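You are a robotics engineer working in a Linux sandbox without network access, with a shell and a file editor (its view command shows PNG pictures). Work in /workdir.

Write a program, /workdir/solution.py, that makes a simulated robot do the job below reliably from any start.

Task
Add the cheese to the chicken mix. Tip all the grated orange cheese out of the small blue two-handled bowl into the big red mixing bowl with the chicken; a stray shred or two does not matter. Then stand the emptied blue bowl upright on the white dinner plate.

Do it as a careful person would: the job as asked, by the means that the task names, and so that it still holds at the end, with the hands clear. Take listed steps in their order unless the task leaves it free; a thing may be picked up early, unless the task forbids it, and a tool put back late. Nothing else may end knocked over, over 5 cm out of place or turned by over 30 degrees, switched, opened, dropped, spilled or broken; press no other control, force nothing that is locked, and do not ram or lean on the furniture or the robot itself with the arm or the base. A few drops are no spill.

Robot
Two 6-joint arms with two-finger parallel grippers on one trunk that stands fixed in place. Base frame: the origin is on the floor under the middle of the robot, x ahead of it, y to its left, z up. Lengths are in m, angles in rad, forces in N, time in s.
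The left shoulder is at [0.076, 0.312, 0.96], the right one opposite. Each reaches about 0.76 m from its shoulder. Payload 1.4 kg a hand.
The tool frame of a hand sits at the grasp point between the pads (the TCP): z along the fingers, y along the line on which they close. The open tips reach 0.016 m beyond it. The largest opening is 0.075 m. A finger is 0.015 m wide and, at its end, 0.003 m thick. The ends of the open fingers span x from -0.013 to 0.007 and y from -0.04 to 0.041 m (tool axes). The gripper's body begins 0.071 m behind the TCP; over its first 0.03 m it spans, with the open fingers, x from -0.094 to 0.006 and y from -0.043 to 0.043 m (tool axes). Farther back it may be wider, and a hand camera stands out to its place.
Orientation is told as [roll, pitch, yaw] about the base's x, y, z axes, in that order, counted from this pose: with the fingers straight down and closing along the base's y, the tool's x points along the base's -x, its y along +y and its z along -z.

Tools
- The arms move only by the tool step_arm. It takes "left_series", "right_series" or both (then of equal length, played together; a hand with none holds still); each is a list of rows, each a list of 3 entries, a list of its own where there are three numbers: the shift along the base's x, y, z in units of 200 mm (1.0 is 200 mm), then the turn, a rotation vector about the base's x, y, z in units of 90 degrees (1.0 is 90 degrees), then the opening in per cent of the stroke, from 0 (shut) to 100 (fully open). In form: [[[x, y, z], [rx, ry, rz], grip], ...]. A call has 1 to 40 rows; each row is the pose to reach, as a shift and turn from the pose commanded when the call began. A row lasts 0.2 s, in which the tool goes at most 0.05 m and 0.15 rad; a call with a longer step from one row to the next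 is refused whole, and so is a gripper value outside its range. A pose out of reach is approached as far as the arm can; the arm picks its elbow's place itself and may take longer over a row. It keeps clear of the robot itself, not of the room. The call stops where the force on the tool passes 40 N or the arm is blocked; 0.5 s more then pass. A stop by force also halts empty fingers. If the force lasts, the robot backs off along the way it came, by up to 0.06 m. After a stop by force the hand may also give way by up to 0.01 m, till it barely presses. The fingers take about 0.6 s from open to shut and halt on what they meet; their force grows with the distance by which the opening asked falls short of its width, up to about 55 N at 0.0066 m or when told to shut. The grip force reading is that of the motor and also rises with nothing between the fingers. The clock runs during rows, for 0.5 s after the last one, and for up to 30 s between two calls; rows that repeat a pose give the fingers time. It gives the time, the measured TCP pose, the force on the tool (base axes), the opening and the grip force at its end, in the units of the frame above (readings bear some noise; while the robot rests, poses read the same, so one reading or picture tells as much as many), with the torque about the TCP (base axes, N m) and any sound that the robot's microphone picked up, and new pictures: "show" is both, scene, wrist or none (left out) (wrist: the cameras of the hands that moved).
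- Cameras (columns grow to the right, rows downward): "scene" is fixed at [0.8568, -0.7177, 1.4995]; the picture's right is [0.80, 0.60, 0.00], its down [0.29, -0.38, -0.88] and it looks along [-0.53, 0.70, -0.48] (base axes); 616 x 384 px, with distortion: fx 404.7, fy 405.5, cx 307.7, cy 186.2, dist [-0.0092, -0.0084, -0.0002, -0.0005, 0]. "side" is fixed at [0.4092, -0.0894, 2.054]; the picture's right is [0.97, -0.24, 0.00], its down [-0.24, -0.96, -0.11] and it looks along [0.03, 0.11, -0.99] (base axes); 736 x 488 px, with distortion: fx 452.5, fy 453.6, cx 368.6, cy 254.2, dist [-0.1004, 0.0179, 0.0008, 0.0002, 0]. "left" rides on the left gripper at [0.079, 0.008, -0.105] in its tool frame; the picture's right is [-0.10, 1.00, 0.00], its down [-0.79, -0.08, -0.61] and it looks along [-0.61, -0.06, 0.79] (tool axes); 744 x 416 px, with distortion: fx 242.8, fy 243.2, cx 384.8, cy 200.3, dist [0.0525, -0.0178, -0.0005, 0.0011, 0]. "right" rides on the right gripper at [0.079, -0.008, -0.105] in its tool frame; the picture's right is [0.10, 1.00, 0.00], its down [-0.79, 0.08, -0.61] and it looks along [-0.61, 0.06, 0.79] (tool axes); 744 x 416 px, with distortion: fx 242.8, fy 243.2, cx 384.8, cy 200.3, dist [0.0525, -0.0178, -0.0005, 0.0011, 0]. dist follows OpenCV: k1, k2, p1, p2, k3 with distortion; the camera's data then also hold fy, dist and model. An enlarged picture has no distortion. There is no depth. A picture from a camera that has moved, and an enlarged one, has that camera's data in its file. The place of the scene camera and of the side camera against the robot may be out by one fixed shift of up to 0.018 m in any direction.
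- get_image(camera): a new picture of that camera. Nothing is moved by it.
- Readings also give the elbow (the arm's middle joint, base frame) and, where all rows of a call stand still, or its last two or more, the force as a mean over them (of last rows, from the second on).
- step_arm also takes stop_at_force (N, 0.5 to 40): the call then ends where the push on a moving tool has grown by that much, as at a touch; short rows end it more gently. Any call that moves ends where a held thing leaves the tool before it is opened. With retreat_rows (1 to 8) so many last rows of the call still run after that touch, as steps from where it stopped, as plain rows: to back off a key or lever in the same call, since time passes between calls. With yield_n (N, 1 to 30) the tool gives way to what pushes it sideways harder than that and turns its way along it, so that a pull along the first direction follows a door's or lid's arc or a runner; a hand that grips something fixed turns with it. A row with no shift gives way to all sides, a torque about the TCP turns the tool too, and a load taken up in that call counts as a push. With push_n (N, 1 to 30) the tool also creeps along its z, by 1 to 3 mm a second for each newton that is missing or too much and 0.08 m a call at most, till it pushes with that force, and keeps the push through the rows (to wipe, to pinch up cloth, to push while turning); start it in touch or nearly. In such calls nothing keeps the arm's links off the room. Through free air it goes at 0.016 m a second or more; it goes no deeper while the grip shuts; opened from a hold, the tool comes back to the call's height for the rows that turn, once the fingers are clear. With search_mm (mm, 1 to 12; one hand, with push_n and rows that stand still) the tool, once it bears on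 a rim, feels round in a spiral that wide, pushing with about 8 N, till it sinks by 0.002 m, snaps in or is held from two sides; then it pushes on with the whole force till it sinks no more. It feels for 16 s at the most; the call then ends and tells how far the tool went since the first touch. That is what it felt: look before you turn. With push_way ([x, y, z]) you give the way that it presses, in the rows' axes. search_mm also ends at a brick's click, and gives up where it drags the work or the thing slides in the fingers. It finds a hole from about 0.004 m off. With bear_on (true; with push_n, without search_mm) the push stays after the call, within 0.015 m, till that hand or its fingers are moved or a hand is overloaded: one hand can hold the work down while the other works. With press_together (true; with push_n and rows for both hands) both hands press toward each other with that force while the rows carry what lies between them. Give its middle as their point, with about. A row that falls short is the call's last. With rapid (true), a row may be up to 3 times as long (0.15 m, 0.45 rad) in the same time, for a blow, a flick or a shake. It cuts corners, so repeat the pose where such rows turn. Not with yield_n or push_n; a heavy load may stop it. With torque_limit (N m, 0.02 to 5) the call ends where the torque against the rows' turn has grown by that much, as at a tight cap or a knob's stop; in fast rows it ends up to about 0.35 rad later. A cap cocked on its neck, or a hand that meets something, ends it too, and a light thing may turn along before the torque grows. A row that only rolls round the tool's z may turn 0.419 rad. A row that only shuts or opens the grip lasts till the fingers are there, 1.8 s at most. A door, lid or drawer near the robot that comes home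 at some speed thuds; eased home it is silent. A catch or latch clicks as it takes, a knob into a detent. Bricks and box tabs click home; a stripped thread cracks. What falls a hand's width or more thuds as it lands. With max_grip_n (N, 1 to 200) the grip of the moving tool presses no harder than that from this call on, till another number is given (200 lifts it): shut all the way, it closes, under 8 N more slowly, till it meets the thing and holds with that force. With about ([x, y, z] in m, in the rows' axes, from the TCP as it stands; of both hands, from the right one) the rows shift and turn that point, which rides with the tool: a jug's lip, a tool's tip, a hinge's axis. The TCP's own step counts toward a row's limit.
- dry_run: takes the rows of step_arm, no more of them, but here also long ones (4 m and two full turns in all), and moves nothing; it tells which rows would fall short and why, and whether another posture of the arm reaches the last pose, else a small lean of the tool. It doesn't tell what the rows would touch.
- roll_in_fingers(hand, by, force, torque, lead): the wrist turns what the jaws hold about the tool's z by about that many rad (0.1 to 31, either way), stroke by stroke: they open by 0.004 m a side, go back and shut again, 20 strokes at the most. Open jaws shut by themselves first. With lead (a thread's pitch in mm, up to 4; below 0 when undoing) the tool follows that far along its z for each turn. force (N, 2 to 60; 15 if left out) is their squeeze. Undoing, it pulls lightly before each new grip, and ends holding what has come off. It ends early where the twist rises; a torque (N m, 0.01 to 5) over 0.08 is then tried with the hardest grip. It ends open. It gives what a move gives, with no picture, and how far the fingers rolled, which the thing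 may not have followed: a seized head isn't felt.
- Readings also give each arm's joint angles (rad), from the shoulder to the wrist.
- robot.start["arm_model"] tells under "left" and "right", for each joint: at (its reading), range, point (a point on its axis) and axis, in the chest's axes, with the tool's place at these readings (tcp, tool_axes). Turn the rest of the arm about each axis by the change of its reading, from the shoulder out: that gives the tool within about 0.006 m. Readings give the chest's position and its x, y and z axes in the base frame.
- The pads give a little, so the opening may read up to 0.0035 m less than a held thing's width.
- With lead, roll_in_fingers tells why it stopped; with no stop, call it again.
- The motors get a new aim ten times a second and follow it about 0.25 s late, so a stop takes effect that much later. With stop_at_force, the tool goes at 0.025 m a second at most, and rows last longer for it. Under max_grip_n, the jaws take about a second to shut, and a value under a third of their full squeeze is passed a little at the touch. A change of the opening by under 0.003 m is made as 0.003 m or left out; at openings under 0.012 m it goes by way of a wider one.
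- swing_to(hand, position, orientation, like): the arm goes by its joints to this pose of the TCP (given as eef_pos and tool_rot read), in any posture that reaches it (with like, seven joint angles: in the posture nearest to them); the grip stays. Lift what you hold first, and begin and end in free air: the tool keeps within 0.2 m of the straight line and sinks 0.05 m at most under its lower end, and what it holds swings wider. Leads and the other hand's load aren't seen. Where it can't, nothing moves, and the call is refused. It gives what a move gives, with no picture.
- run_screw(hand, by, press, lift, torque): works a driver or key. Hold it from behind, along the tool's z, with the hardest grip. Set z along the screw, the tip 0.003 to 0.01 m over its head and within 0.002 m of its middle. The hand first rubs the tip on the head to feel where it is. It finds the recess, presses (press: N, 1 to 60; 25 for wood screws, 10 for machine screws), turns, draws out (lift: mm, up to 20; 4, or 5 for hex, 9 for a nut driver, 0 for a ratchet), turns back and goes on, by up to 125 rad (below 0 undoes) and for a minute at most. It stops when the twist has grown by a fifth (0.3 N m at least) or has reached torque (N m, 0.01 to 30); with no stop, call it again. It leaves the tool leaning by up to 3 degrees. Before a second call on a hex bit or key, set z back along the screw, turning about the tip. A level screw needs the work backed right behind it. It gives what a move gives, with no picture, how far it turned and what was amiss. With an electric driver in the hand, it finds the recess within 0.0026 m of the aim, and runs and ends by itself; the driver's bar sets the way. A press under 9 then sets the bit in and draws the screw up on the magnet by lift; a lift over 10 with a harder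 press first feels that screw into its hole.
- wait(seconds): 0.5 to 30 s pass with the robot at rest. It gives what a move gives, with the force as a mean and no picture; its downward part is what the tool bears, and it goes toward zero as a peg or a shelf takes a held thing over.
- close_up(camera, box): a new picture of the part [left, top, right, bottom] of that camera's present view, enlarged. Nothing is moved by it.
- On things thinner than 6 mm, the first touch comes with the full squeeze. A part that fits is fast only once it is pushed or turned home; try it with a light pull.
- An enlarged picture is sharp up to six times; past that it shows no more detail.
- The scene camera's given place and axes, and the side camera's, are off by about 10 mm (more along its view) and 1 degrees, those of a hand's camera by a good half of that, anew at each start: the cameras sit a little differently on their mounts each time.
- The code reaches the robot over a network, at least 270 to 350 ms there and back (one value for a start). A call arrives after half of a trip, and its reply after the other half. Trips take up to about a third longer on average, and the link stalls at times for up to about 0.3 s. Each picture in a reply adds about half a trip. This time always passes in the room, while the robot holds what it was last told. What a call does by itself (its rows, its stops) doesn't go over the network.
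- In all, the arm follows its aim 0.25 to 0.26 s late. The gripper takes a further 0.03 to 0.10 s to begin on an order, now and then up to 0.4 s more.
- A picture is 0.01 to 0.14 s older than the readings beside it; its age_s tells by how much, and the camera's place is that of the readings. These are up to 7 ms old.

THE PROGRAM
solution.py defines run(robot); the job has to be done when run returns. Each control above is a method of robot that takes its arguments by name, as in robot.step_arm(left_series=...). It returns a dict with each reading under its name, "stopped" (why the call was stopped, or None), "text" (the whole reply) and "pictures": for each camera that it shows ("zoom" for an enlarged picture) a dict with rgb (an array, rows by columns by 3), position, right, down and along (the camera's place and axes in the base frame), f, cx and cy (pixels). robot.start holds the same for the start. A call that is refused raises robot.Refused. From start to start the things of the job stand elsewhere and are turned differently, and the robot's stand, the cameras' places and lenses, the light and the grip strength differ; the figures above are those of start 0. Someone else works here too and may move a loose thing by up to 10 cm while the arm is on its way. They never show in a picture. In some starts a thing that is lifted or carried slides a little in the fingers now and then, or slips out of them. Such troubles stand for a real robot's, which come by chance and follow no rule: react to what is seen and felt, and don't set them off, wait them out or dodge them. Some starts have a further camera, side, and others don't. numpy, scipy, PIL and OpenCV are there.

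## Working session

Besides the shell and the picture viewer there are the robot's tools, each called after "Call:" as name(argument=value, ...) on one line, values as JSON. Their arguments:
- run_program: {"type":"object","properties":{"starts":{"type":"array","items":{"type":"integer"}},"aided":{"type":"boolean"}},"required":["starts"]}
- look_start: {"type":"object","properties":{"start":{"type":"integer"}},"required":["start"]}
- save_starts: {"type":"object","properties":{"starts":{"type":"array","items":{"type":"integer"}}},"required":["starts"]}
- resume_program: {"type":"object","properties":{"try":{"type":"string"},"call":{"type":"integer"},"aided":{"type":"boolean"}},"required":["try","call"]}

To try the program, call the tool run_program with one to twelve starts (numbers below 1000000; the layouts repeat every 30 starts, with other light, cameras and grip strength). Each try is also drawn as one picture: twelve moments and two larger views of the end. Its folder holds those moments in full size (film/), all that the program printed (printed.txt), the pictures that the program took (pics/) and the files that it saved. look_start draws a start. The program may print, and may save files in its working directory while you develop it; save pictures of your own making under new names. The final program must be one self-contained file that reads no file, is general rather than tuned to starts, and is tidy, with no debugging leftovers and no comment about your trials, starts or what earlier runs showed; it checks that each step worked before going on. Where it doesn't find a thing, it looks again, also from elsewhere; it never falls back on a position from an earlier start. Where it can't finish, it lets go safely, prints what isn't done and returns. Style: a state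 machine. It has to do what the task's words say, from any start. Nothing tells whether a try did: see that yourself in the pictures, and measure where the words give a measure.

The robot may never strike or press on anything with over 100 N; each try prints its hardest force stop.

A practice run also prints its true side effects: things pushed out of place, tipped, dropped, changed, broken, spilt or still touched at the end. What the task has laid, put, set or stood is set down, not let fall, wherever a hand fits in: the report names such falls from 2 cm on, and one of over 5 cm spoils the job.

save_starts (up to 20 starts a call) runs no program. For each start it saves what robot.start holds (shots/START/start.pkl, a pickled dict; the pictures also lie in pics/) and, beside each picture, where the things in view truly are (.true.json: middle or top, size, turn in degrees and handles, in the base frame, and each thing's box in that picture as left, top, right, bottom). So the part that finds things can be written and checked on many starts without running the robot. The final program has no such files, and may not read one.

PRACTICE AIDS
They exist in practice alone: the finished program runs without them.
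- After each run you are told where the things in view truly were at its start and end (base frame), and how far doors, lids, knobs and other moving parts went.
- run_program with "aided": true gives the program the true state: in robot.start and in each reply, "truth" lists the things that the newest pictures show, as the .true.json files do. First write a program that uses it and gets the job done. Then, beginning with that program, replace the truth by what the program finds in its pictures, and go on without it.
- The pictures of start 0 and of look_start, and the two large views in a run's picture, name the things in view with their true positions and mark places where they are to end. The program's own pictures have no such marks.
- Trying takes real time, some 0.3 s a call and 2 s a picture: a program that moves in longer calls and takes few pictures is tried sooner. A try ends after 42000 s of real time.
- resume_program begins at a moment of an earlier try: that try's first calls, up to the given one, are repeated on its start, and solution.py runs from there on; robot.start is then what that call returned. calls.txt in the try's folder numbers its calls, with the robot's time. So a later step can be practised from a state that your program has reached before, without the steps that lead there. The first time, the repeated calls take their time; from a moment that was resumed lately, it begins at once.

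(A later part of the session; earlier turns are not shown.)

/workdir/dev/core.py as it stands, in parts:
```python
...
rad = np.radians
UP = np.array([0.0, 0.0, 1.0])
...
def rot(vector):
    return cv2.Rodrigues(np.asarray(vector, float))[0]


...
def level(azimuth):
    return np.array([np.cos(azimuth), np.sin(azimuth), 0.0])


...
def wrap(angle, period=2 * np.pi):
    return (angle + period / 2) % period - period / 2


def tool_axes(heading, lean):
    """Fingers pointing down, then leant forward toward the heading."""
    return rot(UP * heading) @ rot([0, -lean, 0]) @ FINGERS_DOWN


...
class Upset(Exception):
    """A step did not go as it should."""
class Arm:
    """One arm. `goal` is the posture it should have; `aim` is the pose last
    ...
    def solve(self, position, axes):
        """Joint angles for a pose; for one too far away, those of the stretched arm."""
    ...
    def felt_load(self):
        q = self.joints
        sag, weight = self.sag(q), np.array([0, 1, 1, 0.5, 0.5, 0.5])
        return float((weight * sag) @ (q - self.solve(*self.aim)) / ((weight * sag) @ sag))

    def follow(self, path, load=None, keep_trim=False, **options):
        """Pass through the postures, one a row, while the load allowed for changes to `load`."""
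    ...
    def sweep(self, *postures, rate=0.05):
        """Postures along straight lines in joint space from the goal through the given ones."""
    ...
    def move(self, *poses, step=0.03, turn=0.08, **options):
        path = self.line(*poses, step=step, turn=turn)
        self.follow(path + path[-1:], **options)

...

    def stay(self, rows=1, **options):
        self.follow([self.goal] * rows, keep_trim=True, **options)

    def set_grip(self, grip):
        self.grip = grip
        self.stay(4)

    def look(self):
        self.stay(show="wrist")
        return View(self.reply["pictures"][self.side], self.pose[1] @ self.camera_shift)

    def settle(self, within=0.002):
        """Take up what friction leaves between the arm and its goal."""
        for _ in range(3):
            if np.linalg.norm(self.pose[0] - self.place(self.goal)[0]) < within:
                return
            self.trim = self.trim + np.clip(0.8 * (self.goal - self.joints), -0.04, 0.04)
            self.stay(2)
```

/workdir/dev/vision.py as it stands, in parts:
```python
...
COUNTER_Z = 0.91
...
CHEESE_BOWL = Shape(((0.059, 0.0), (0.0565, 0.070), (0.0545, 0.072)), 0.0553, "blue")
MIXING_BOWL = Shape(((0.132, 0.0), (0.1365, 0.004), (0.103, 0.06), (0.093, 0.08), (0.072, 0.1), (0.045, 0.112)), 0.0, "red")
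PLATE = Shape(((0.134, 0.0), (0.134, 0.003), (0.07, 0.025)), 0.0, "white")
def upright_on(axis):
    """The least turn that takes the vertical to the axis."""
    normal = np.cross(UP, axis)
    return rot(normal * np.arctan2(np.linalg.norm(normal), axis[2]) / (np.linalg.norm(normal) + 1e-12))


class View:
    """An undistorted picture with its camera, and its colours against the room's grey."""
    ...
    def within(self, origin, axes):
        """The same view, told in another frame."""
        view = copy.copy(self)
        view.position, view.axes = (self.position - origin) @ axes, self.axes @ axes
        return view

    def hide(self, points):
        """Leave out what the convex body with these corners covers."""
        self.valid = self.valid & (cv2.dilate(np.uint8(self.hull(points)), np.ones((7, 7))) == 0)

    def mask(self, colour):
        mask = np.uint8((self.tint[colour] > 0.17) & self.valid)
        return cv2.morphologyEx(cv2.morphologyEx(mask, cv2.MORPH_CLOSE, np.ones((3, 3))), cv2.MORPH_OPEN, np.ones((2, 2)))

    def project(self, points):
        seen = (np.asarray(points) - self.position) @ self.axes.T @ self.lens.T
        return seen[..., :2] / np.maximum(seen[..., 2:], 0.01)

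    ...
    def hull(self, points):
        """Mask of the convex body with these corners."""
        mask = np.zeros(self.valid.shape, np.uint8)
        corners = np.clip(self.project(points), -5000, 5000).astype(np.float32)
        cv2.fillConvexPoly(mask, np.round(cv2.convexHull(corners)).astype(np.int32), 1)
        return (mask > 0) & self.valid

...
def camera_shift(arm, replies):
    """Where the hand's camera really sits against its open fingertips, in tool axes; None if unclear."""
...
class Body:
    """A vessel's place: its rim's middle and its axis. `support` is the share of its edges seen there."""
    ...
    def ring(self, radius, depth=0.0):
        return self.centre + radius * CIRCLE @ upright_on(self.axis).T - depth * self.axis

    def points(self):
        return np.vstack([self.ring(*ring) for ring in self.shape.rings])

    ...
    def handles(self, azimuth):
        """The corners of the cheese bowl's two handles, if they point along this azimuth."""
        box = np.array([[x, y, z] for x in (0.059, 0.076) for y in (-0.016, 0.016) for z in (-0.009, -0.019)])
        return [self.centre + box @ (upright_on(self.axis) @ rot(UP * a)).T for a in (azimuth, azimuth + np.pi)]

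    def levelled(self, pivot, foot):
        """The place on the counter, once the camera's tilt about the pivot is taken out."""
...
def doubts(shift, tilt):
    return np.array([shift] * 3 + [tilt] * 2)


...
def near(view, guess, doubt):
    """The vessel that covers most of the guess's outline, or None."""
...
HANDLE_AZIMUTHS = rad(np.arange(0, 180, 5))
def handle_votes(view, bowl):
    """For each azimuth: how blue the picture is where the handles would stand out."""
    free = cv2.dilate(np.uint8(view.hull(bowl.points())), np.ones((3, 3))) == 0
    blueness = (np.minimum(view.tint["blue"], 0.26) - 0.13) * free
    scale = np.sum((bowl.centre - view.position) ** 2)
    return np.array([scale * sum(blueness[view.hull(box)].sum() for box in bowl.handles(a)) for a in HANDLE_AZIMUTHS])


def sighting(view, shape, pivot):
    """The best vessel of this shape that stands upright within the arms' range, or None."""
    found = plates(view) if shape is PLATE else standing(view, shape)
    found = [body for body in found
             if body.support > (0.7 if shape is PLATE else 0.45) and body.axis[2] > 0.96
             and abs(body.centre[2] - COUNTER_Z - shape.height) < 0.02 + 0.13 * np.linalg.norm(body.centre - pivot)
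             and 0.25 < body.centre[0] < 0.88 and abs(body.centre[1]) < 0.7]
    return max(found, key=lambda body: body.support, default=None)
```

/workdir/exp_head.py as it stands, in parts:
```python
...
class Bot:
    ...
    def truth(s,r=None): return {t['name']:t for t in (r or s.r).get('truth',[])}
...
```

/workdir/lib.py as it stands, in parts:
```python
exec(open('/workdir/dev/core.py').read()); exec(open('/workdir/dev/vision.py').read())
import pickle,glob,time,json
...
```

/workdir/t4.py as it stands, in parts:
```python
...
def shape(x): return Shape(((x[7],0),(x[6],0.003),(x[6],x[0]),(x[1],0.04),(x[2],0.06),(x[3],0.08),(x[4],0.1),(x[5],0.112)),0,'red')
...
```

```bash
cd /workdir; cat > dev/task.py <<'EOF'


# ---------------------------------------------------------------- the bowl in a hand

WALL_RADIUS = 0.0565
PINCH_DEPTH, LEAST_DEPTH = 0.025, 0.009
FULL_WEIGHT, EMPTY_WEIGHT = 6.3, 4.2
PLATE_FLOOR = 0.009
CARRY_Z = 1.15
LEAN = rad(45)
HAND_CORNERS = np.array([[x, y, z] for x in (-0.094, 0.1) for y in (-0.05, 0.05) for z in (-0.071, -0.14)]
                        + [[-0.044, y, z] for y in (-0.05, 0.05) for z in (-0.18, -0.25)])


@dataclass
class Hold:
    """The bowl against a hand that has its right wall: the rim's middle and the
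    bowl's frame (ahead, left, axis), both in tool axes."""
    centre: np.ndarray
    frame: np.ndarray

    @property
    def depth(self):
        return self.centre @ self.frame[:, 2]

    def pose(self, centre, frame):
        """The tool pose that gives the bowl this place."""
        axes = frame @ self.frame.T
        return centre - axes @ self.centre, axes

    def bowl(self, position, axes):
        return Body(CHEESE_BOWL, position + axes @ self.centre, axes @ self.frame[:, 2])


def pinch(lean, depth, back=0.0):
    """The hold with the TCP this far under the rim and this far behind its place on the wall."""
    frame = tool_axes(0, lean).T
    return Hold(frame @ [back - 0.008, WALL_RADIUS, depth], frame)


def frame_of(axis, heading):
    return upright_on(axis) @ rot(UP * heading)


def apart(a, b):
    return np.linalg.norm((a.centre - b.centre)[:2])


def azimuth_of(arm, point):
    return np.arctan2(*(point - arm.base)[1::-1])


def holding(arm):
    return arm.held is not None and arm.opening > 0.0012


def take_hold(arm, hold):
    arm.held, arm.load_at = hold, hold.centre - 0.04 * hold.frame[:, 2]


def carry(arm, *places, **options):
    """Move the held bowl through these places, each a rim's middle and a frame."""
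    arm.move(*(arm.held.pose(*place) for place in places), **{"step": 0.02, "turn": 0.06, **options})


def inspect_hold(arm):
    """See that the bowl is still in the fingers, and where it sits now."""
    view = arm.look()
    if not holding(arm):
        raise Upset("the bowl is no longer in the fingers")
    (position, axes), hold = arm.pose, arm.held
    guess = Body(CHEESE_BOWL, hold.centre @ hold.frame, UP)
    seen = near(view.within(position, axes @ hold.frame), guess, np.array([0.01, 0.002, 0.01, 0.12, 0.025]))
    if seen is not None and seen.support > 0.4:
        take_hold(arm, Hold(hold.frame @ seen.centre, hold.frame @ upright_on(seen.axis)))
    return view


def easiest_grip(arm, centre, mixing, handles=None, leans=(LEAN,)):
    """The heading and lean for a bowl that stands here: easy for the joints, clear of
    the mixing bowl and, if their azimuth is given, of the handles. None if out of reach."""
    choices = []
    for turn in rad(np.arange(-55, 56, 5)):
        heading = azimuth_of(arm, centre) + turn
        gap = np.pi / 2 if handles is None else abs(wrap(heading - np.pi / 2 - handles, np.pi))
        for lean in leans:
            poses = [pinch(lean, *stage).pose(centre, frame_of(UP, heading))
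                     for stage in ((PINCH_DEPTH, 0), (-0.05, 0), (-0.1, 0.05))]
            slack = min(arm.slack(arm.solve(*pose)) for pose in poses)
            corners = poses[0][0] + HAND_CORNERS @ poses[0][1].T - mixing.centre
            room = np.maximum(np.hypot(*corners[:, :2].T) - MIXING_BOWL.rings[1][0], corners[:, 2]).min()
            if slack > 0 and room > 0.01 and gap > rad(40):
                merit = (3 * min(slack, 0.3) + 15 * min(room, 0.06) + 2 * min(gap, rad(65))
                         - 0.3 * abs(turn) - abs(lean - LEAN))
                choices.append((merit, heading, lean))
    return max(choices)[1:] if choices else None


def sight_bowl(arm, guess, shift, tilt):
    """The bowl as this hand's camera sees it now, which must be about where it was."""
    view = arm.look()
    seen = near(view, guess, doubts(shift, tilt))
    if seen is None or seen.support < 0.35 or np.linalg.norm(seen.centre - guess.centre) > 3 * shift:
        raise Upset("the bowl is not where it was")
    return seen, view


def grasp(arm, bowl, heading, lean, depth):
    """Close in on the bowl's wall from above, looking at each stage, and pinch it."""
    def go(to_depth, **options):
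        arm.move(pinch(lean, to_depth).pose(bowl.centre, frame), **options)

    frame = frame_of(bowl.axis, heading)
    arm.grip = 50
    go(-0.045, step=0.02)
    for stage in (-0.04, -0.003):
        for _ in range(3):
            go(stage, step=0.008, keep_trim=True)
            arm.settle()
            before, (bowl, _) = bowl, sight_bowl(arm, bowl, 0.012, 0.04)
            if abs((bowl.centre - before.centre) @ frame[:, 1]) < 0.005:
                break
            if stage > -0.02:
                go(-0.03, step=0.008, keep_trim=True)
        else:
            raise Upset("the fingers do not come to lie about the wall")
    arm.set_grip(20)
    go(depth, step=0.005, keep_trim=True)
    arm.set_grip(0)
    take_hold(arm, pinch(lean, depth))
    inspect_hold(arm)
    if arm.opening > 0.016 or arm.held.depth < depth / 2:
        arm.held = None
        raise Upset("the fingers have not got the wall well")


def let_go(arm, frame):
    """Open the fingers a little and draw them out over the rim."""
    arm.held = None
    arm.set_grip(45)
    position, axes = arm.pose
    arm.move((position + 0.07 * frame[:, 2], axes), step=0.008, load=0.0)


def set_down(arm, centre, frame):
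    """Lower the held bowl to this place till the support bears it, and let go."""
    carry(arm, (centre + 0.03 * UP, frame), step=0.012)
    arm.settle(0.003)
    for under in (0.004, 0.014, 0.024, 0.034):
        carry(arm, (centre - under * UP, frame), step=0.004, keep_trim=True)
        arm.stay(5, load=0.0)
        if arm.felt_load() < 1.5:
            return let_go(arm, frame)
    raise Upset("nothing bears the bowl")


# ---------------------------------------------------------------- pouring

# Tilt; how far the lip lies behind the bowl's left side; the hand's heading against
# the arm's azimuth (all in degrees); the lip's height.
POUR = np.array([[0, 60, -25, CARRY_Z], [35, 60, -20, 1.125], [50, 60, -12, 1.11], [65, 50, 0, 1.095],
                 [80, 35, 15, 1.085], [95, 15, 45, 1.08], [110, 0, 72, 1.08], [120, -5, 85, 1.085],
                 [130, -10, 92, 1.09], [140, -15, 100, 1.095]])
POUR_SHORTFALL = 0.085


def pour_posture(arm, mixing, tilt):
    """The posture with the bowl tilted so and its lip as near the mixing bowl's middle
    as the arm reaches, and how far the lip stays from there."""
    behind, heading, height = (np.interp(tilt, POUR[:, 0], column) for column in POUR.T[1:])
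    azimuth, lip = azimuth_of(arm, mixing.centre), level(rad(90 + behind))
    frame = rot(UP * (azimuth + rad(heading))) @ rot(np.cross(UP, lip) * rad(tilt))
    centre = np.append(mixing.centre[:2], height) - WALL_RADIUS * frame @ lip
    for short in np.arange(0, 0.4, 0.005):
        posture = arm.solve(*arm.held.pose(centre - short * level(azimuth), frame))
        if posture[2] > 0.6:
            break
    return posture, short


def tip(arm, mixing, start, end, rate=0.05):
    """Turn the bowl about its lip between two tilts."""
    tilts = np.linspace(start, end, 2 + int(abs(end - start) / 5))
    path = arm.sweep(*(pour_posture(arm, mixing, tilt)[0] for tilt in tilts), rate=rate)
    arm.follow(path + path[-1:], load=np.interp(end, (80, 120), (arm.load, EMPTY_WEIGHT)))


def steepest_tilt(arm, mixing):
    return max((tilt for tilt in range(110, 141, 2) if arm.slack(pour_posture(arm, mixing, tilt)[0]) > 0), default=110)


def shake(arm, mixing, tilt):
    """Jog the tipped bowl to and fro along its axis."""
    posture = pour_posture(arm, mixing, tilt)[0]
    position, axes = arm.place(posture)
    way = 0.012 * axes @ arm.held.frame[:, 2]
    arm.follow([arm.solve(position + sign * way, axes) for sign in (-1, 1) * 4] + [posture] * 3)


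def cheese_in(watcher, bowl):
    """The area of orange, in square metres, that the watcher's camera sees within the bowl; None if unclear."""
    view = watcher.look()
    seen = near(view, bowl, doubts(0.025, 0.08))
    if seen is None:
        return None
    pixels = view.project(seen.points())
    box = np.clip(np.concatenate([pixels.min(axis=0) - 30, pixels.max(axis=0) + 30]), 0, view.valid.shape[::-1] * 2)
    view = View(watcher.robot.close_up(camera=watcher.side, box=[int(edge) for edge in box])["pictures"]["zoom"],
                watcher.pose[1] @ watcher.camera_shift)
    seen = near(view, seen, doubts(0.01, 0.08))
    if seen is None or seen.support < 0.3:
        return None
    pixel = np.linalg.norm(seen.centre - view.position) / view.lens[0, 0]
    return (view.mask("orange") & view.hull(seen.ring(0.054))).sum() * pixel**2


# ---------------------------------------------------------------- the job

# The right hand's TCP, heading and lean; the left hand's are their mirror images.
LOOKOUTS = (((0.30, -0.33, 1.17), 0, 38), ((0.28, -0.42, 1.2), 25, 35), ((0.30, -0.24, 1.2), -15, 35))
MEETING = np.array([0.27, 0.0, 1.12])
MEETING_AXIS = rot([0, rad(-25), 0]) @ UP
STRAY_CHEESE = 2e-4
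OFF_PLATE = 0.035
MOST_VISITS = 6


class Job:
    """The state machine. Each state is a method that returns the next state's name."""

    def __init__(self, robot):
        self.robot = robot
        self.right, self.left = self.arms = Arm(robot, "right"), Arm(robot, "left")
        self.bowl = self.mixing = self.plate = self.handles = None
        self.poured = self.placed = False

    def run(self):
        state, visits = "prepare", Counter()
        while state != "end":
            visits[state] += 1
            if visits[state] > MOST_VISITS:
                state = "give_up"
            try:
                state = getattr(self, state)()
            except (Upset, self.robot.Refused) as trouble:
                print(f"{state}: {trouble}")
                state = "end" if state == "give_up" else "recover"
        if not self.poured:
            print("Not done: the cheese is not all in the mixing bowl.")
        if not self.placed:
            print("Not done: the blue bowl does not stand on the plate.")

    # -- helpers

    def holder(self):
        return next((arm for arm in self.arms if holding(arm)), None)

    def to_lookout(self, arm, number=0):
        (x, y, z), heading, lean = LOOKOUTS[number]
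        pose = np.array([x, y * arm.sign, z]), tool_axes(rad(heading) * arm.sign, rad(lean))
        if np.linalg.norm(arm.place(arm.goal)[0] - pose[0]) > 0.001:
            arm.move(pose)

    def locate(self, shape, *arms):
        """Find a thing on the counter with these hands' cameras, from one lookout after
        another, and else with the fixed ones. Gives the thing and its view."""
        for number in range(len(LOOKOUTS)):
            for arm in arms:
                self.to_lookout(arm, number)
                view = arm.look()
                body = sighting(view, shape, arm.pose[0])
                if body is not None:
                    return body.levelled(arm.pose[0], COUNTER_Z), view
        for camera in {"scene", "side"} & set(self.robot.start["pictures"]):
            view = View(self.robot.get_image(camera=camera)["pictures"][camera])
            body = sighting(view, shape, view.position)
            if body is not None:
                return Body(shape, np.append(body.centre[:2], COUNTER_Z + shape.height), UP), view
        raise Upset(f"no {shape.colour} dish is to be seen")

    def watch_mixing_bowl(self):
        """Look with the left hand whether the mixing bowl has moved."""
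        view = self.left.look()
        seen = sighting(view, MIXING_BOWL, self.left.pose[0])
        if seen is None:
            return False
        seen = seen.levelled(self.left.pose[0], COUNTER_Z)
        moved = apart(seen, self.mixing) > 0.035
        if moved:
            self.mixing = seen
        return moved

    def sight_plate(self, arm):
        """The plate as the hand that holds the bowl sees it past the bowl, or None."""
        view = inspect_hold(arm)
        bowl = arm.held.bowl(*arm.pose)
        view.hide(bowl.points())
        view.hide(arm.pose[0] + np.array([[0, 0, 0.02], *HAND_CORNERS[:4] * [0.5, 1, 1]]) @ arm.pose[1].T)
        return sighting(view, PLATE, arm.pose[0])

    # -- states

    def prepare(self):
        """Raise both hands over the counter's edge and find how their cameras sit."""
        for arm in self.arms:
            _, y, z = arm.pose[0]
            arm.move(([0.24, y, max(z, 1.0) - 0.01], tool_axes(0, rad(10))),
                     ([0.26, -0.33 * arm.sign, 1.06], tool_axes(0, rad(38))))
            self.to_lookout(arm)
            arm.look()
            shift = camera_shift(arm, [self.robot.start, arm.reply])
            arm.camera_shift = np.zeros(3) if shift is None else shift
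        self.plate = self.locate(PLATE, self.left)[0]
        return "find"

    def find(self):
        """Find both bowls, and how the blue one's handles lie."""
        self.mixing = self.locate(MIXING_BOWL, *self.arms)[0]
        self.bowl, view = self.locate(CHEESE_BOWL, *self.arms)
        self.handles = handle_votes(view, near(view, self.bowl, doubts(0.02, 0.05)) or self.bowl)
        return "pick"

    def pick(self):
        """Take the blue bowl by its wall and lift it."""
        arm = self.left if self.poured and self.bowl.centre[1] > 0 else self.right
        bowl, looked_along = self.bowl, None
        for _ in range(3):
            grip = easiest_grip(arm, bowl.centre, self.mixing, HANDLE_AZIMUTHS[self.handles.argmax()], rad([45, 52, 38]))
            if grip is None:
                raise Upset("the blue bowl is out of reach")
            heading, lean = grip
            if looked_along is not None and abs(heading - looked_along) < rad(20):
                break
            arm.move(pinch(lean, -0.1, 0.08).pose(bowl.centre, frame_of(UP, heading)))
            (bowl, view), looked_along = sight_bowl(arm, bowl, 0.02, 0.05), heading
            self.handles = self.handles + handle_votes(view, bowl)
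        grasp(arm, bowl, heading, lean, PINCH_DEPTH)
        position, axes = arm.place(arm.goal)
        self.home = position + axes @ arm.held.centre, frame_of(UP, heading)
        arm.move((position + 0.03 * UP, axes), step=0.004, load=EMPTY_WEIGHT if self.poured else FULL_WEIGHT)
        arm.move((position + 0.12 * UP - 0.03 * level(heading), axes), step=0.012)
        arm.load = (arm.load + arm.felt_load()) / 2
        return "carry_on"

    def carry_on(self):
        """Check the hold and choose what is next for the bowl."""
        arm = self.holder()
        if arm is None:
            raise Upset("no hand has the bowl")
        inspect_hold(arm)
        if arm is self.left:
            return "place"
        if self.poured:
            return "hand_over"
        return "pour" if arm.held.depth > LEAST_DEPTH else "set_back"

    def set_back(self):
        """Stand the bowl where it was taken, to grip it anew."""
        arm, (centre, frame) = self.holder(), self.home
        carry(arm, (np.append(centre[:2], max(centre[2] + 0.1, arm.held.bowl(*arm.pose).centre[2])), frame))
        set_down(arm, centre, frame)
        self.to_lookout(arm)
        return "find"

    def pour(self):
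        """Tip the bowl over the mixing bowl till it is seen to be empty."""
        arm = self.right
        self.to_lookout(self.left)
        self.watch_mixing_bowl()
        if pour_posture(arm, self.mixing, 70)[1] > POUR_SHORTFALL:
            raise Upset("the mixing bowl is out of reach")
        position, axes = arm.place(arm.goal)
        over = arm.place(pour_posture(arm, self.mixing, 0)[0])
        arm.move((np.append(position[:2], over[0][2]) - 0.02 * level(azimuth_of(arm, position)), axes), over,
                 step=0.02, turn=0.06)
        inspect_hold(arm)
        if arm.held.depth < LEAST_DEPTH:
            return "set_back"
        self.watch_mixing_bowl()
        tip(arm, self.mixing, 0, 35)
        self.watch_mixing_bowl()
        tilt = 35
        for _ in range(3):
            steepest = steepest_tilt(arm, self.mixing)
            tip(arm, self.mixing, tilt, steepest, rate=0.04)
            shake(arm, self.mixing, steepest)
            tilt = 80
            tip(arm, self.mixing, steepest, tilt, rate=0.07)
            left_over = cheese_in(self.left, arm.held.bowl(*arm.pose))
            if left_over is not None and left_over < STRAY_CHEESE:
                self.poured = True
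                break
        tip(arm, self.mixing, tilt, 10, rate=0.07)
        return "carry_on"

    def hand_over(self):
        """Pass the emptied bowl to the left hand, which takes the opposite wall."""
        giver, taker, heading = self.right, self.left, np.pi / 2
        self.to_lookout(taker)
        frame = frame_of(MEETING_AXIS, heading)
        carry(giver, (MEETING + [0.1, -0.06, CARRY_Z - MEETING[2]], frame_of(UP, rad(50))), (MEETING, frame))
        giver.settle(0.004)
        inspect_hold(giver)
        bowl = giver.held.bowl(*giver.pose)
        taker.grip = 50
        taker.move(pinch(LEAN, -0.08, 0.07).pose(bowl.centre, frame_of(bowl.axis, -heading)))
        bowl = sight_bowl(taker, bowl, 0.02, 0.06)[0]
        grasp(taker, bowl, -heading, LEAN, PINCH_DEPTH)
        for share in (0.5, 1.0):
            taker.stay(3, load=share * EMPTY_WEIGHT)
            giver.stay(3, load=(1 - share) * EMPTY_WEIGHT)
        let_go(giver, frame)
        position, axes = giver.place(giver.goal)
        giver.move((position - 0.12 * frame[:, 0], axes))
        self.to_lookout(giver)
        return "carry_on"

    def place(self):
        """Find the plate anew and stand the bowl in its middle."""
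        arm, plate = self.left, self.plate
        for attempt in range(4):
            azimuth = azimuth_of(arm, plate.centre) + rad((0, 0, 15, -15)[attempt])
            heading = azimuth + rad(25)
            lookout = np.append((arm.base + 0.3 * level(azimuth + rad(22)))[:2], CARRY_Z + 0.02)
            carry(arm, (lookout, frame_of(UP, heading)))
            seen = self.sight_plate(arm)
            if seen is not None:
                plate = seen.levelled(arm.pose[0], COUNTER_Z)
                break
        else:
            plate = self.locate(PLATE, self.right)[0]
        self.plate = plate
        centre = np.append(plate.centre[:2], COUNTER_Z + PLATE_FLOOR + CHEESE_BOWL.height)
        grip = easiest_grip(arm, centre, self.mixing)
        if grip is None:
            raise Upset("the plate is out of reach")
        frame = frame_of(UP, grip[0])
        carry(arm, (centre + 0.13 * UP - 0.05 * frame[:, 0], frame), (centre + 0.06 * UP, frame))
        inspect_hold(arm)
        set_down(arm, centre, frame)
        position, axes = arm.place(arm.goal)
        arm.move((position + 0.05 * UP - 0.08 * frame[:, 0], axes))
        return "check"

    def check(self):
        """See that the bowl stands upright in the plate's middle."""
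        arm = self.left
        self.to_lookout(arm)
        self.bowl, view = self.locate(CHEESE_BOWL, arm)
        plate = self.locate(PLATE, arm)[0]
        self.plate = plate
        if apart(self.bowl, plate) > OFF_PLATE:
            return "find"
        self.placed = True
        return "end"

    def recover(self):
        """After an upset: draw empty hands back to their lookouts and go on from what is left."""
        for arm in reversed(self.arms):
            if holding(arm):
                continue
            arm.held = None
            if np.linalg.norm(arm.pose[0][:2] - np.array(LOOKOUTS[0][0][:2]) * [1, arm.sign]) > 0.06:
                frame = arm.pose[1] @ pinch(LEAN, 0).frame
                let_go(arm, frame)
            arm.load = 0.0
            self.to_lookout(arm)
        return "find" if self.holder() is None else "carry_on"

    def give_up(self):
        """Stand the bowl down if a hand has it, and draw back."""
        if self.holder() is self.right:
            self.set_back()
        return "end"


def run(robot):
    Job(robot).run()
EOF
python - <<'EOF'
import re
s=open('/workdir/dev/core.py').read()
print('def stay' in s)
EOF
cat > dev/harness.py <<'EOF'


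# ---- development harness
import pickle, sys, traceback
np.set_printoptions(precision=4,suppress=True,linewidth=190)
class Spy:
    def __init__(s,robot):
        s.r=robot; s.start=robot.start; s.Refused=robot.Refused; s.log=[('start',None,robot.start)]; s.last=robot.start; s.truth={}; s.upd(robot.start); s.n=0; s.notes=[]
    def upd(s,r):
        for t in r.get('truth') or []: s.truth[t['name']]=t
    def __getattr__(s,name):
        def f(**kw):
            r=getattr(s.r,name)(**kw); s.n+=1; s.log.append((name,kw,r)); s.upd(r)
            if 'time_s' in r: s.last=r
            far=[v for k,v in r.items() if 'reach' in k or 'sound' in k or 'hear' in k]
            if r.get('stopped') or far: print('   !!',s.n,name,r.get('stopped'),far)
            return r
        return f
    def save(s): pickle.dump(s.log,open('log.pkl','wb')); pickle.dump(s.notes,open('notes.pkl','wb'))
S=None
NAMES={'blue':'cheese bowl','red':'mixing bowl','white':'dinner plate'}
def mm(v): return np.round(np.asarray(v)*1000).astype(int)
def err(b):
    if b is None: return 'None'
    t=S.truth.get(NAMES[b.shape.colour])
    return '%s at %s ax %s sup %.2f'%(b.shape.colour,mm(b.centre),np.round(np.degrees(b.axis[:2])),b.support)+(' err %s'%mm(b.centre-b.shape.height/2*b.axis-np.array(t['centre'])) if t else '')
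def spy(owner,name,show):
    g=globals() if owner is None else None
    f=g[name] if g else getattr(owner,name)
    def w(*a,**k):
        r=f(*a,**k); print('  ',S.n,name,show(r,*a,**k)); return r
    if g: g[name]=w
    else: setattr(owner,name,w)
def hold_text(r,arm):
    h=arm.held; p,R=arm.pose; t=S.truth.get('cheese bowl')
    n=h.frame[:,2]; o='%s c %s depth %.0f lean %.0f side %.0f open %.1f W %.1f/%.1f'%(arm.side[0],mm(h.centre@h.frame),1000*h.depth,np.degrees(np.arctan2(-n[0],-n[2])),np.degrees(n[1]),1000*arm.opening,arm.felt_load(),arm.load)
    if t: o+=' err %s tilt %s'%(mm(p+R@(h.centre-0.036*n)-np.array(t['centre'])),t['tilt'])
    return o
spy(None,'sight_bowl',lambda r,arm,*a:arm.side[0]+' '+err(r[0])+' miss %s'%mm(arm.pose[0]-arm.place(arm.goal)[0]))
spy(None,'sighting',lambda r,*a:err(r))
spy(None,'inspect_hold',hold_text)
spy(None,'cheese_in',lambda r,*a:r)
spy(None,'camera_shift',lambda r,*a:None if r is None else mm(r))
spy(None,'steepest_tilt',lambda r,arm,m:'%d short %s'%(r,[round(pour_posture(arm,m,t)[1],3) for t in (50,70,90)]))
spy(None,'easiest_grip',lambda r,arm,c,m,h=None,*a:(None if r is None else np.degrees(r).round(),'az %.0f'%np.degrees(azimuth_of(arm,c)),None if h is None else 'handles %.0f'%np.degrees(h),(S.truth.get('cheese bowl',{}).get('yaw',0)+90)%180))
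spy(Job,'locate',lambda r,*a:err(r[0]))
spy(Job,'watch_mixing_bowl',lambda r,j:(r,err(j.mixing)))
spy(Arm,'stay',lambda r,a,*b,**k:'%s W %.1f/%.1f z %.3f'%(a.side[0],a.felt_load(),a.load,a.pose[0][2])) if 0 else None
_let=let_go
def let_go(arm,frame):
    print('  ',S.n,'let_go',arm.side[0],'W %.1f'%arm.felt_load(),'miss',mm(arm.pose[0]-arm.place(arm.goal)[0])); _let(arm,frame)
for _n in 'prepare find pick carry_on set_back pour hand_over place check recover give_up'.split():
    def _w(f,n):
        def w(self):
            print('==',S.n,n,'t %.0f'%S.last['time_s']); S.notes.append((S.n,n,copy.deepcopy({k:v for k,v in vars(self).items() if k not in('robot','right','left','arms')}),[copy.deepcopy({k:v for k,v in vars(a).items() if k not in('robot','reply')}) for a in self.arms]) and (S.n,n)); return f(self)
        return w
    setattr(Job,_n,_w(getattr(Job,_n),_n))
def run(robot):
    global S
    S=Spy(robot)
    try: Job(S).run()
    except Exception: traceback.print_exc(file=sys.stdout)
    finally: S.save()
    print('end t',S.last['time_s'],'calls',S.n)
EOF
python - <<'EOF'
s=open('/workdir/dev/core.py').read()
s=s.replace('''    def stay(self, rows=1, **options):
        self.follow([self.goal] * rows, keep_trim=True, **options)''','''    def stay(self, rows=1, **options):
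        self.follow([self.goal] * rows, keep_trim=True, **options)''')
open('/workdir/dev/core.py','w').write(s)
s=open('/workdir/dev/vision.py').read()
s=s.replace("(0.7 if shape is PLATE else 0.45)","(0.8 if shape is PLATE else 0.45)")
open('/workdir/dev/vision.py','w').write(s)
EOF
cat > mk.sh <<'EOF'
#!/bin/bash
cd /workdir
if [ "$1" = final ]; then cat dev/core.py dev/vision.py dev/task.py > solution.py; else cat dev/core.py dev/vision.py dev/task.py dev/harness.py > solution.py; fi
python -c "import ast;ast.parse(open('solution.py').read())" && wc -l solution.py
EOF
chmod +x mk.sh; ./mk.sh; python -c "exec(open('solution.py').read())"
```

```text
True
1065 solution.py
```

Call:
run_program(starts=[0], aided=true)

```text
start 0: the program ran to its end; ended at 151 s after 59 calls; force stops 0; side effects: cheese bowl is still touched; picture: runs/014_start0/film.png
truly, at the start (base frame, m): cheese bowl middle [0.476, -0.298, 0.946], turned -141.0 degrees; mixing bowl middle [0.57, 0.02, 0.966], turned -90.0 degrees; dinner plate middle [0.52, 0.32, 0.922], turned -90.0 degrees; spoon rest middle [0.687, -0.285, 0.917], turned -89.0 degrees; wooden spoon middle [0.687, -0.295, 0.922], turned -89.0 degrees; right pan cupboard door middle [0.409, -0.453, 0.511], turned to 0.0 degrees (shut 0.0, open 108.0)
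truly, at the end (base frame, m): cheese bowl middle [0.496, -0.2, 1.178], turned -141.0 degrees; mixing bowl middle [0.57, 0.02, 0.966], turned -90.0 degrees; dinner plate middle [0.52, 0.32, 0.922], turned -90.0 degrees; wooden spoon middle [0.687, -0.295, 0.922], turned -89.0 degrees; spoon rest middle [0.687, -0.285, 0.917], turned -89.0 degrees
truly, parts that move: right pan cupboard door turns from 0 (shut) to 108 (open) degrees: 0 at the start, 0 to 0 on the way, 0 at the end
owl (np.False_, 'red at [ 571   21 1022] ax [0. 0.] sup 0.91 err [1 1 0]')
   39 sighting red at [ 562   18 1000] ax [ 1. -3.] sup 0.83 err [ -9   1 -22]
   39 watch_mixing_bowl (np.False_, 'red at [ 571   21 1022] ax [0. 0.] sup 0.91 err [1 1 0]')
   39 steepest_tilt 130 short [np.float64(0.0), np.float64(0.0), np.float64(0.0)]
   !! 40 step_arm stopped in row 40 (right hand): the arm was blocked; the commanded pose is now the measured one []
pour: the right arm stopped: stopped in row 40 (right hand): the arm was blocked; the commanded pose is now the measured one
== 40 recover t 88
== 40 carry_on t 88
   !! 41 step_arm stopped in row 1 (right hand): the arm was blocked; the commanded pose is now the measured one []
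carry_on: the right arm stopped: stopped in row 1 (right hand): the arm was blocked; the commanded pose is now the measured one
== 41 recover t 90
== 41 carry_on t 90
   42 inspect_hold r c [ 0 55 23] depth 23 lean 38 side 1 open 5.6 W 0.4/4.2 err [4 0 1] tilt 55
== 42 pour t 91
   43 sighting red at [ 563   17 1000] ax [ 1. -3.] sup 0.75 err [ -8   0 -22]
   43 watch_mixing_bowl (np.False_, 'red at [ 571   21 1022] ax [0. 0.] sup 0.91 err [1 1 0]')
   !! 44 step_arm None ["row 23 (row 23: the arm can't take that pose from this posture; short by 0.006 m and 0.052 rad)"]
pour: the right arm stopped: out of reach
== 44 recover t 98
== 44 carry_on t 98
   45 inspect_hold r c [ 5 56 12] depth 12 lean 32 side 2 open 4.0 W 0.1/4.2 err [ 6 -3 -2] tilt 23
== 45 pour t 99
   46 sighting red at [ 562   18 1001] ax [ 1. -3.] sup 0.85 err [-10   1 -21]
   46 watch_mixing_bowl (np.False_, 'red at [ 571   21 1022] ax [0. 0.] sup 0.91 err [1 1 0]')
   48 inspect_hold r c [ 3 56 12] depth 12 lean 32 side 1 open 4.0 W 3.2/4.2 err [ 3 -1 -1] tilt 7
   49 sighting red at [ 562   18 1000] ax [ 1. -3.] sup 0.82 err [ -9   1 -21]
   49 watch_mixing_bowl (np.False_, 'red at [ 571   21 1022] ax [0. 0.] sup 0.91 err [1 1 0]')
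   51 sighting red at [ 562   18 1000] ax [ 1. -3.] sup 0.83 err [ -9   1 -22]
   51 watch_mixing_bowl (np.False_, 'red at [ 571   21 1022] ax [0. 0.] sup 0.91 err [1 1 0]')
   51 steepest_tilt 130 short [np.float64(0.0), np.float64(0.0), np.float64(0.0)]
   57 cheese_in 0.0
== 58 give_up t 149
== 58 set_back t 149
   !! 59 step_arm None ['row 7 (row 7: joint 4 at its end (1 is at the shoulder); short by 0.023 m and 0.07 rad)']
give_up: the right arm stopped: out of reach
Not done: the blue bowl does not stand on the plate.
end t 151.2 calls 59
```

```bash
cd /workdir; cat runs/014_start0/printed.txt | head -50
```

```text
== 0 prepare t 0
   3 camera_shift [-3  6  2]
   6 camera_shift [ 4  0 -1]
   7 sighting white at [516 324 932] ax [ 1. -3.] sup 0.96 err [-4  5 -3]
   7 locate white at [520 316 935] ax [0. 0.] sup 0.96 err [ 0 -4  1]
== 7 find t 14
   8 sighting red at [ 568   23 1020] ax [ 1. -1.] sup 0.91 err [-4  4 -2]
   8 locate red at [ 571   21 1022] ax [0. 0.] sup 0.91 err [1 1 0]
   9 sighting blue at [ 481 -292  970] ax [-0. -1.] sup 0.78 err [  6   7 -12]
   9 locate blue at [ 485 -295  982] ax [0. 0.] sup 0.78 err [9 3 0]
== 9 pick t 17
   9 easiest_grip (array([-24.,  45.]), 'az 1', 'handles 130', 129.0)
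   11 sight_bowl r blue at [ 479 -296  975] ax [ 0. -1.] sup 0.77 err [ 3  2 -7] miss [-2 -2  2]
   11 easiest_grip (array([-25.,  45.]), 'az 0', 'handles 130', 129.0)
   15 sight_bowl r blue at [ 478 -298  978] ax [ 1. -1.] sup 0.82 err [ 1  1 -4] miss [0 0 1]
   17 sight_bowl r blue at [ 480 -298  979] ax [ 2. -1.] sup 0.76 err [ 3  0 -3] miss [0 1 0]
   21 inspect_hold r c [-4 54 25] depth 25 lean 45 side -0 open 7.6 W 0.0/0.0 err [ 3 -1 -2] tilt 1
== 23 carry_on t 43
   24 inspect_hold r c [-3 54 26] depth 26 lean 44 side 1 open 7.2 W 7.7/6.7 err [4 1 1] tilt 2
== 24 pour t 44
   25 sighting red at [ 561   18 1001] ax [ 1. -3.] sup 0.84 err [-10   2 -21]
   25 watch_mixing_bowl (np.False_, 'red at [ 571   21 1022] ax [0. 0.] sup 0.91 err [1 1 0]')
   27 inspect_hold r c [-3 55 25] depth 25 lean 45 side 1 open 7.2 W 6.1/6.7 err [3 0 1] tilt 1
   28 sighting red at [562  17 999] ax [ 1. -3.] sup 0.86 err [ -9   0 -22]
   28 watch_mixing_bowl (np.False_, 'red at [ 571   21 1022] ax [0. 0.] sup 0.91 err [1 1 0]')
   !! 29 step_arm stopped in row 22 (right hand): the arm was blocked; the commanded pose is now the measured one []
pour: the right arm stopped: stopped in row 22 (right hand): the arm was blocked; the commanded pose is now the measured one
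== 29 recover t 59
== 29 carry_on t 59
   30 inspect_hold r c [-3 55 26] depth 26 lean 44 side 1 open 7.2 W 0.0/6.7 err [4 0 3] tilt 30
== 30 pour t 60
   31 sighting red at [ 562   18 1000] ax [ 2. -3.] sup 0.81 err [-10   1 -22]
   31 watch_mixing_bowl (np.False_, 'red at [ 571   21 1022] ax [0. 0.] sup 0.91 err [1 1 0]')
   !! 32 step_arm None ['row 10 (row 10: the arm is stretched; short by 0.009 m and 0.052 rad)']
pour: the right arm stopped: out of reach
== 32 recover t 64
== 32 carry_on t 64
   33 inspect_hold r c [-1 56 22] depth 22 lean 38 side 2 open 6.0 W 0.0/6.7 err [ 5 -1  1] tilt 24
== 33 pour t 65
   34 sighting red at [ 562   18 1000] ax [ 1. -3.] sup 0.84 err [ -9   1 -21]
   34 watch_mixing_bowl (np.False_, 'red at [ 571   21 1022] ax [0. 0.] sup 0.91 err [1 1 0]')
   36 inspect_hold r c [-1 56 22] depth 22 lean 38 side 2 open 6.0 W 2.2/6.7 err [ 4 -1  0] tilt 12
   37 sighting red at [ 561   19 1001] ax [ 1. -3.] sup 0.85 err [-10   2 -21]
   37 watch_mixing_bowl (np.False_, 'red at [ 571   21 1022] ax [0. 0.] sup 0.91 err [1 1 0]')
   39 sighting red at [ 562   18 1000] ax [ 1. -3.] sup 0.83 err [ -9   1 -22]
   39 watch_mixing_bowl (np.False_, 'red at [ 571   21 1022] ax [0. 0.] sup 0.91 err [1 1 0]')
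   39 steepest_tilt 130 short [np.float64(0.0), np.float64(0.0), np.float64(0.0)]
   !! 40 step_arm stopped in row 40 (right hand): the arm was blocked; the commanded pose is now the measured one []
pour: the right arm stopped: stopped in row 40 (right hand): the arm was blocked; the commanded pose is now the measured one
== 40 recover t 88
```

View /workdir/runs/014_start0/film.png

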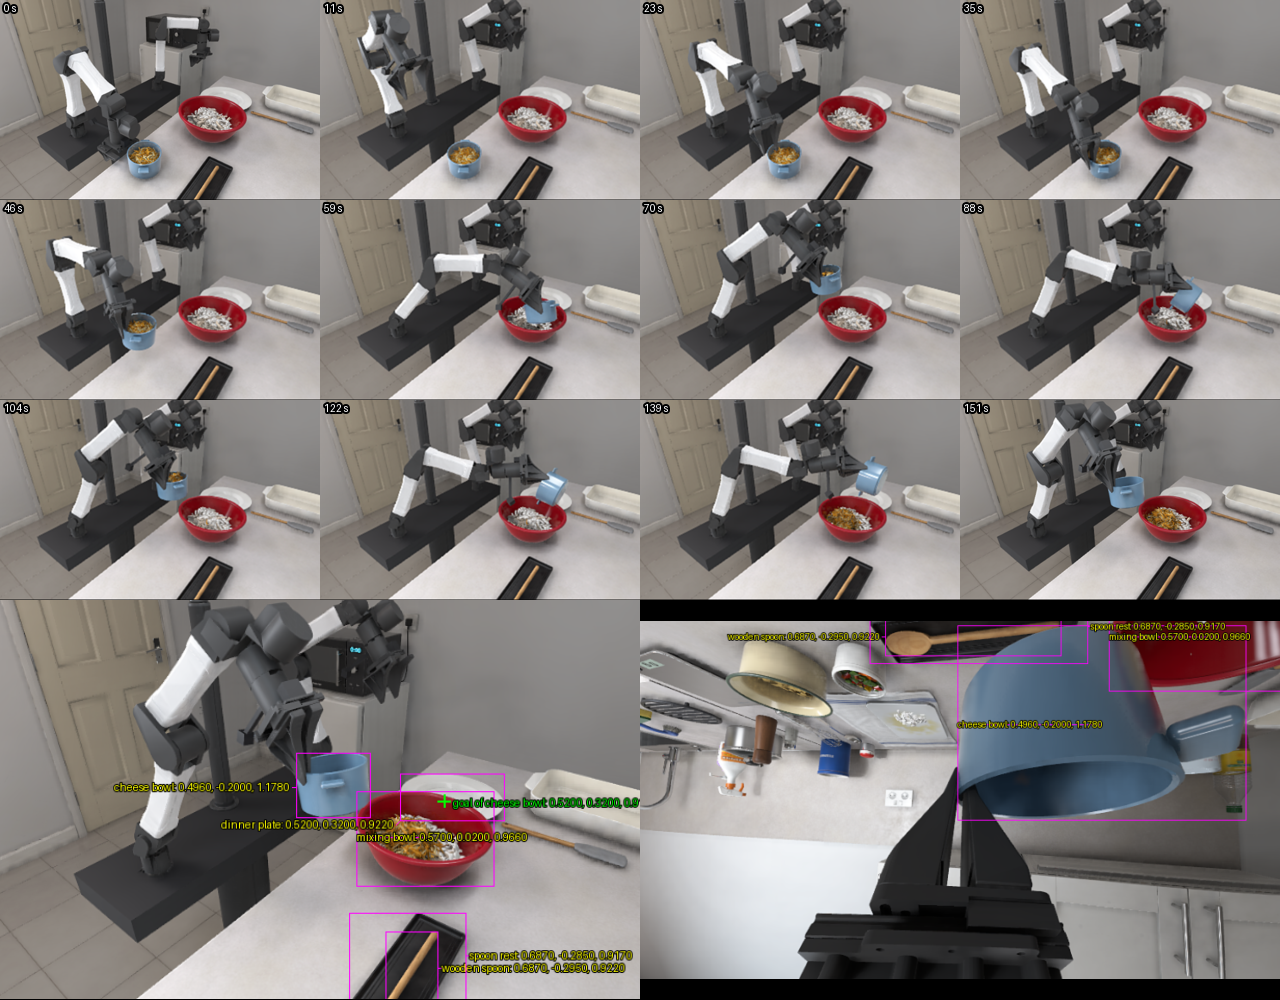

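```bash
cd /workdir; ls runs/014_start0/film runs/014_start0/pics | head -80; python - <<'EOF'
import cv2,glob,numpy as np
fs=sorted(glob.glob('runs/014_start0/film/*'))
ims=[cv2.imread(f) for f in fs]; print([i.shape for i in ims])
o=[cv2.resize(ims[k][60:300,220:520],None,fx=2.5,fy=2.5,interpolation=cv2.INTER_CUBIC) for k in (5,7,9,10)]
cv2.imwrite('view/a.png',np.vstack([np.hstack(o[:2]),np.hstack(o[2:])]))
EOF
```

```text
runs/014_start0/film:
00_0s.png
01_11s.png
02_23s.png
03_35s.png
04_46s.png
05_59s.png
06_70s.png
07_88s.png
08_104s.png
09_122s.png
10_139s.png
11_151s.png

runs/014_start0/pics:
000_left.json
000_left.png
000_right.json
000_right.png
000_scene.json
000_scene.png
000_side.json
000_side.png
004_right.json
004_right.png
008_left.json
008_left.png
009_left.json
009_left.png
010_right.json
010_right.png
011_right.json
011_right.png
014_right.json
014_right.png
019_right.json
019_right.png
022_right.json
022_right.png
027_right.json
027_right.png
031_right.json
031_right.png
032_left.json
032_left.png
035_right.json
035_right.png
037_left.json
037_left.png
040_right.json
040_right.png
041_left.json
041_left.png
044_right.json
044_right.png
045_left.json
045_left.png
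048_right.json
048_right.png
049_left.json
049_left.png
052_left.json
052_left.png
055_right.json
055_right.png
056_right.json
056_right.png
057_left.json
057_left.png
060_right.json
060_right.png
061_left.json
061_left.png
064_right.json
064_right.png
065_left.json
065_left.png
068_left.json
068_left.png
076_left.json
[(400, 640, 3), (400, 640, 3), (400, 640, 3), (400, 640, 3), (400, 640, 3), (400, 640, 3), (400, 640, 3), (400, 640, 3), (400, 640, 3), (400, 640, 3), (400, 640, 3), (400, 640, 3)]
```

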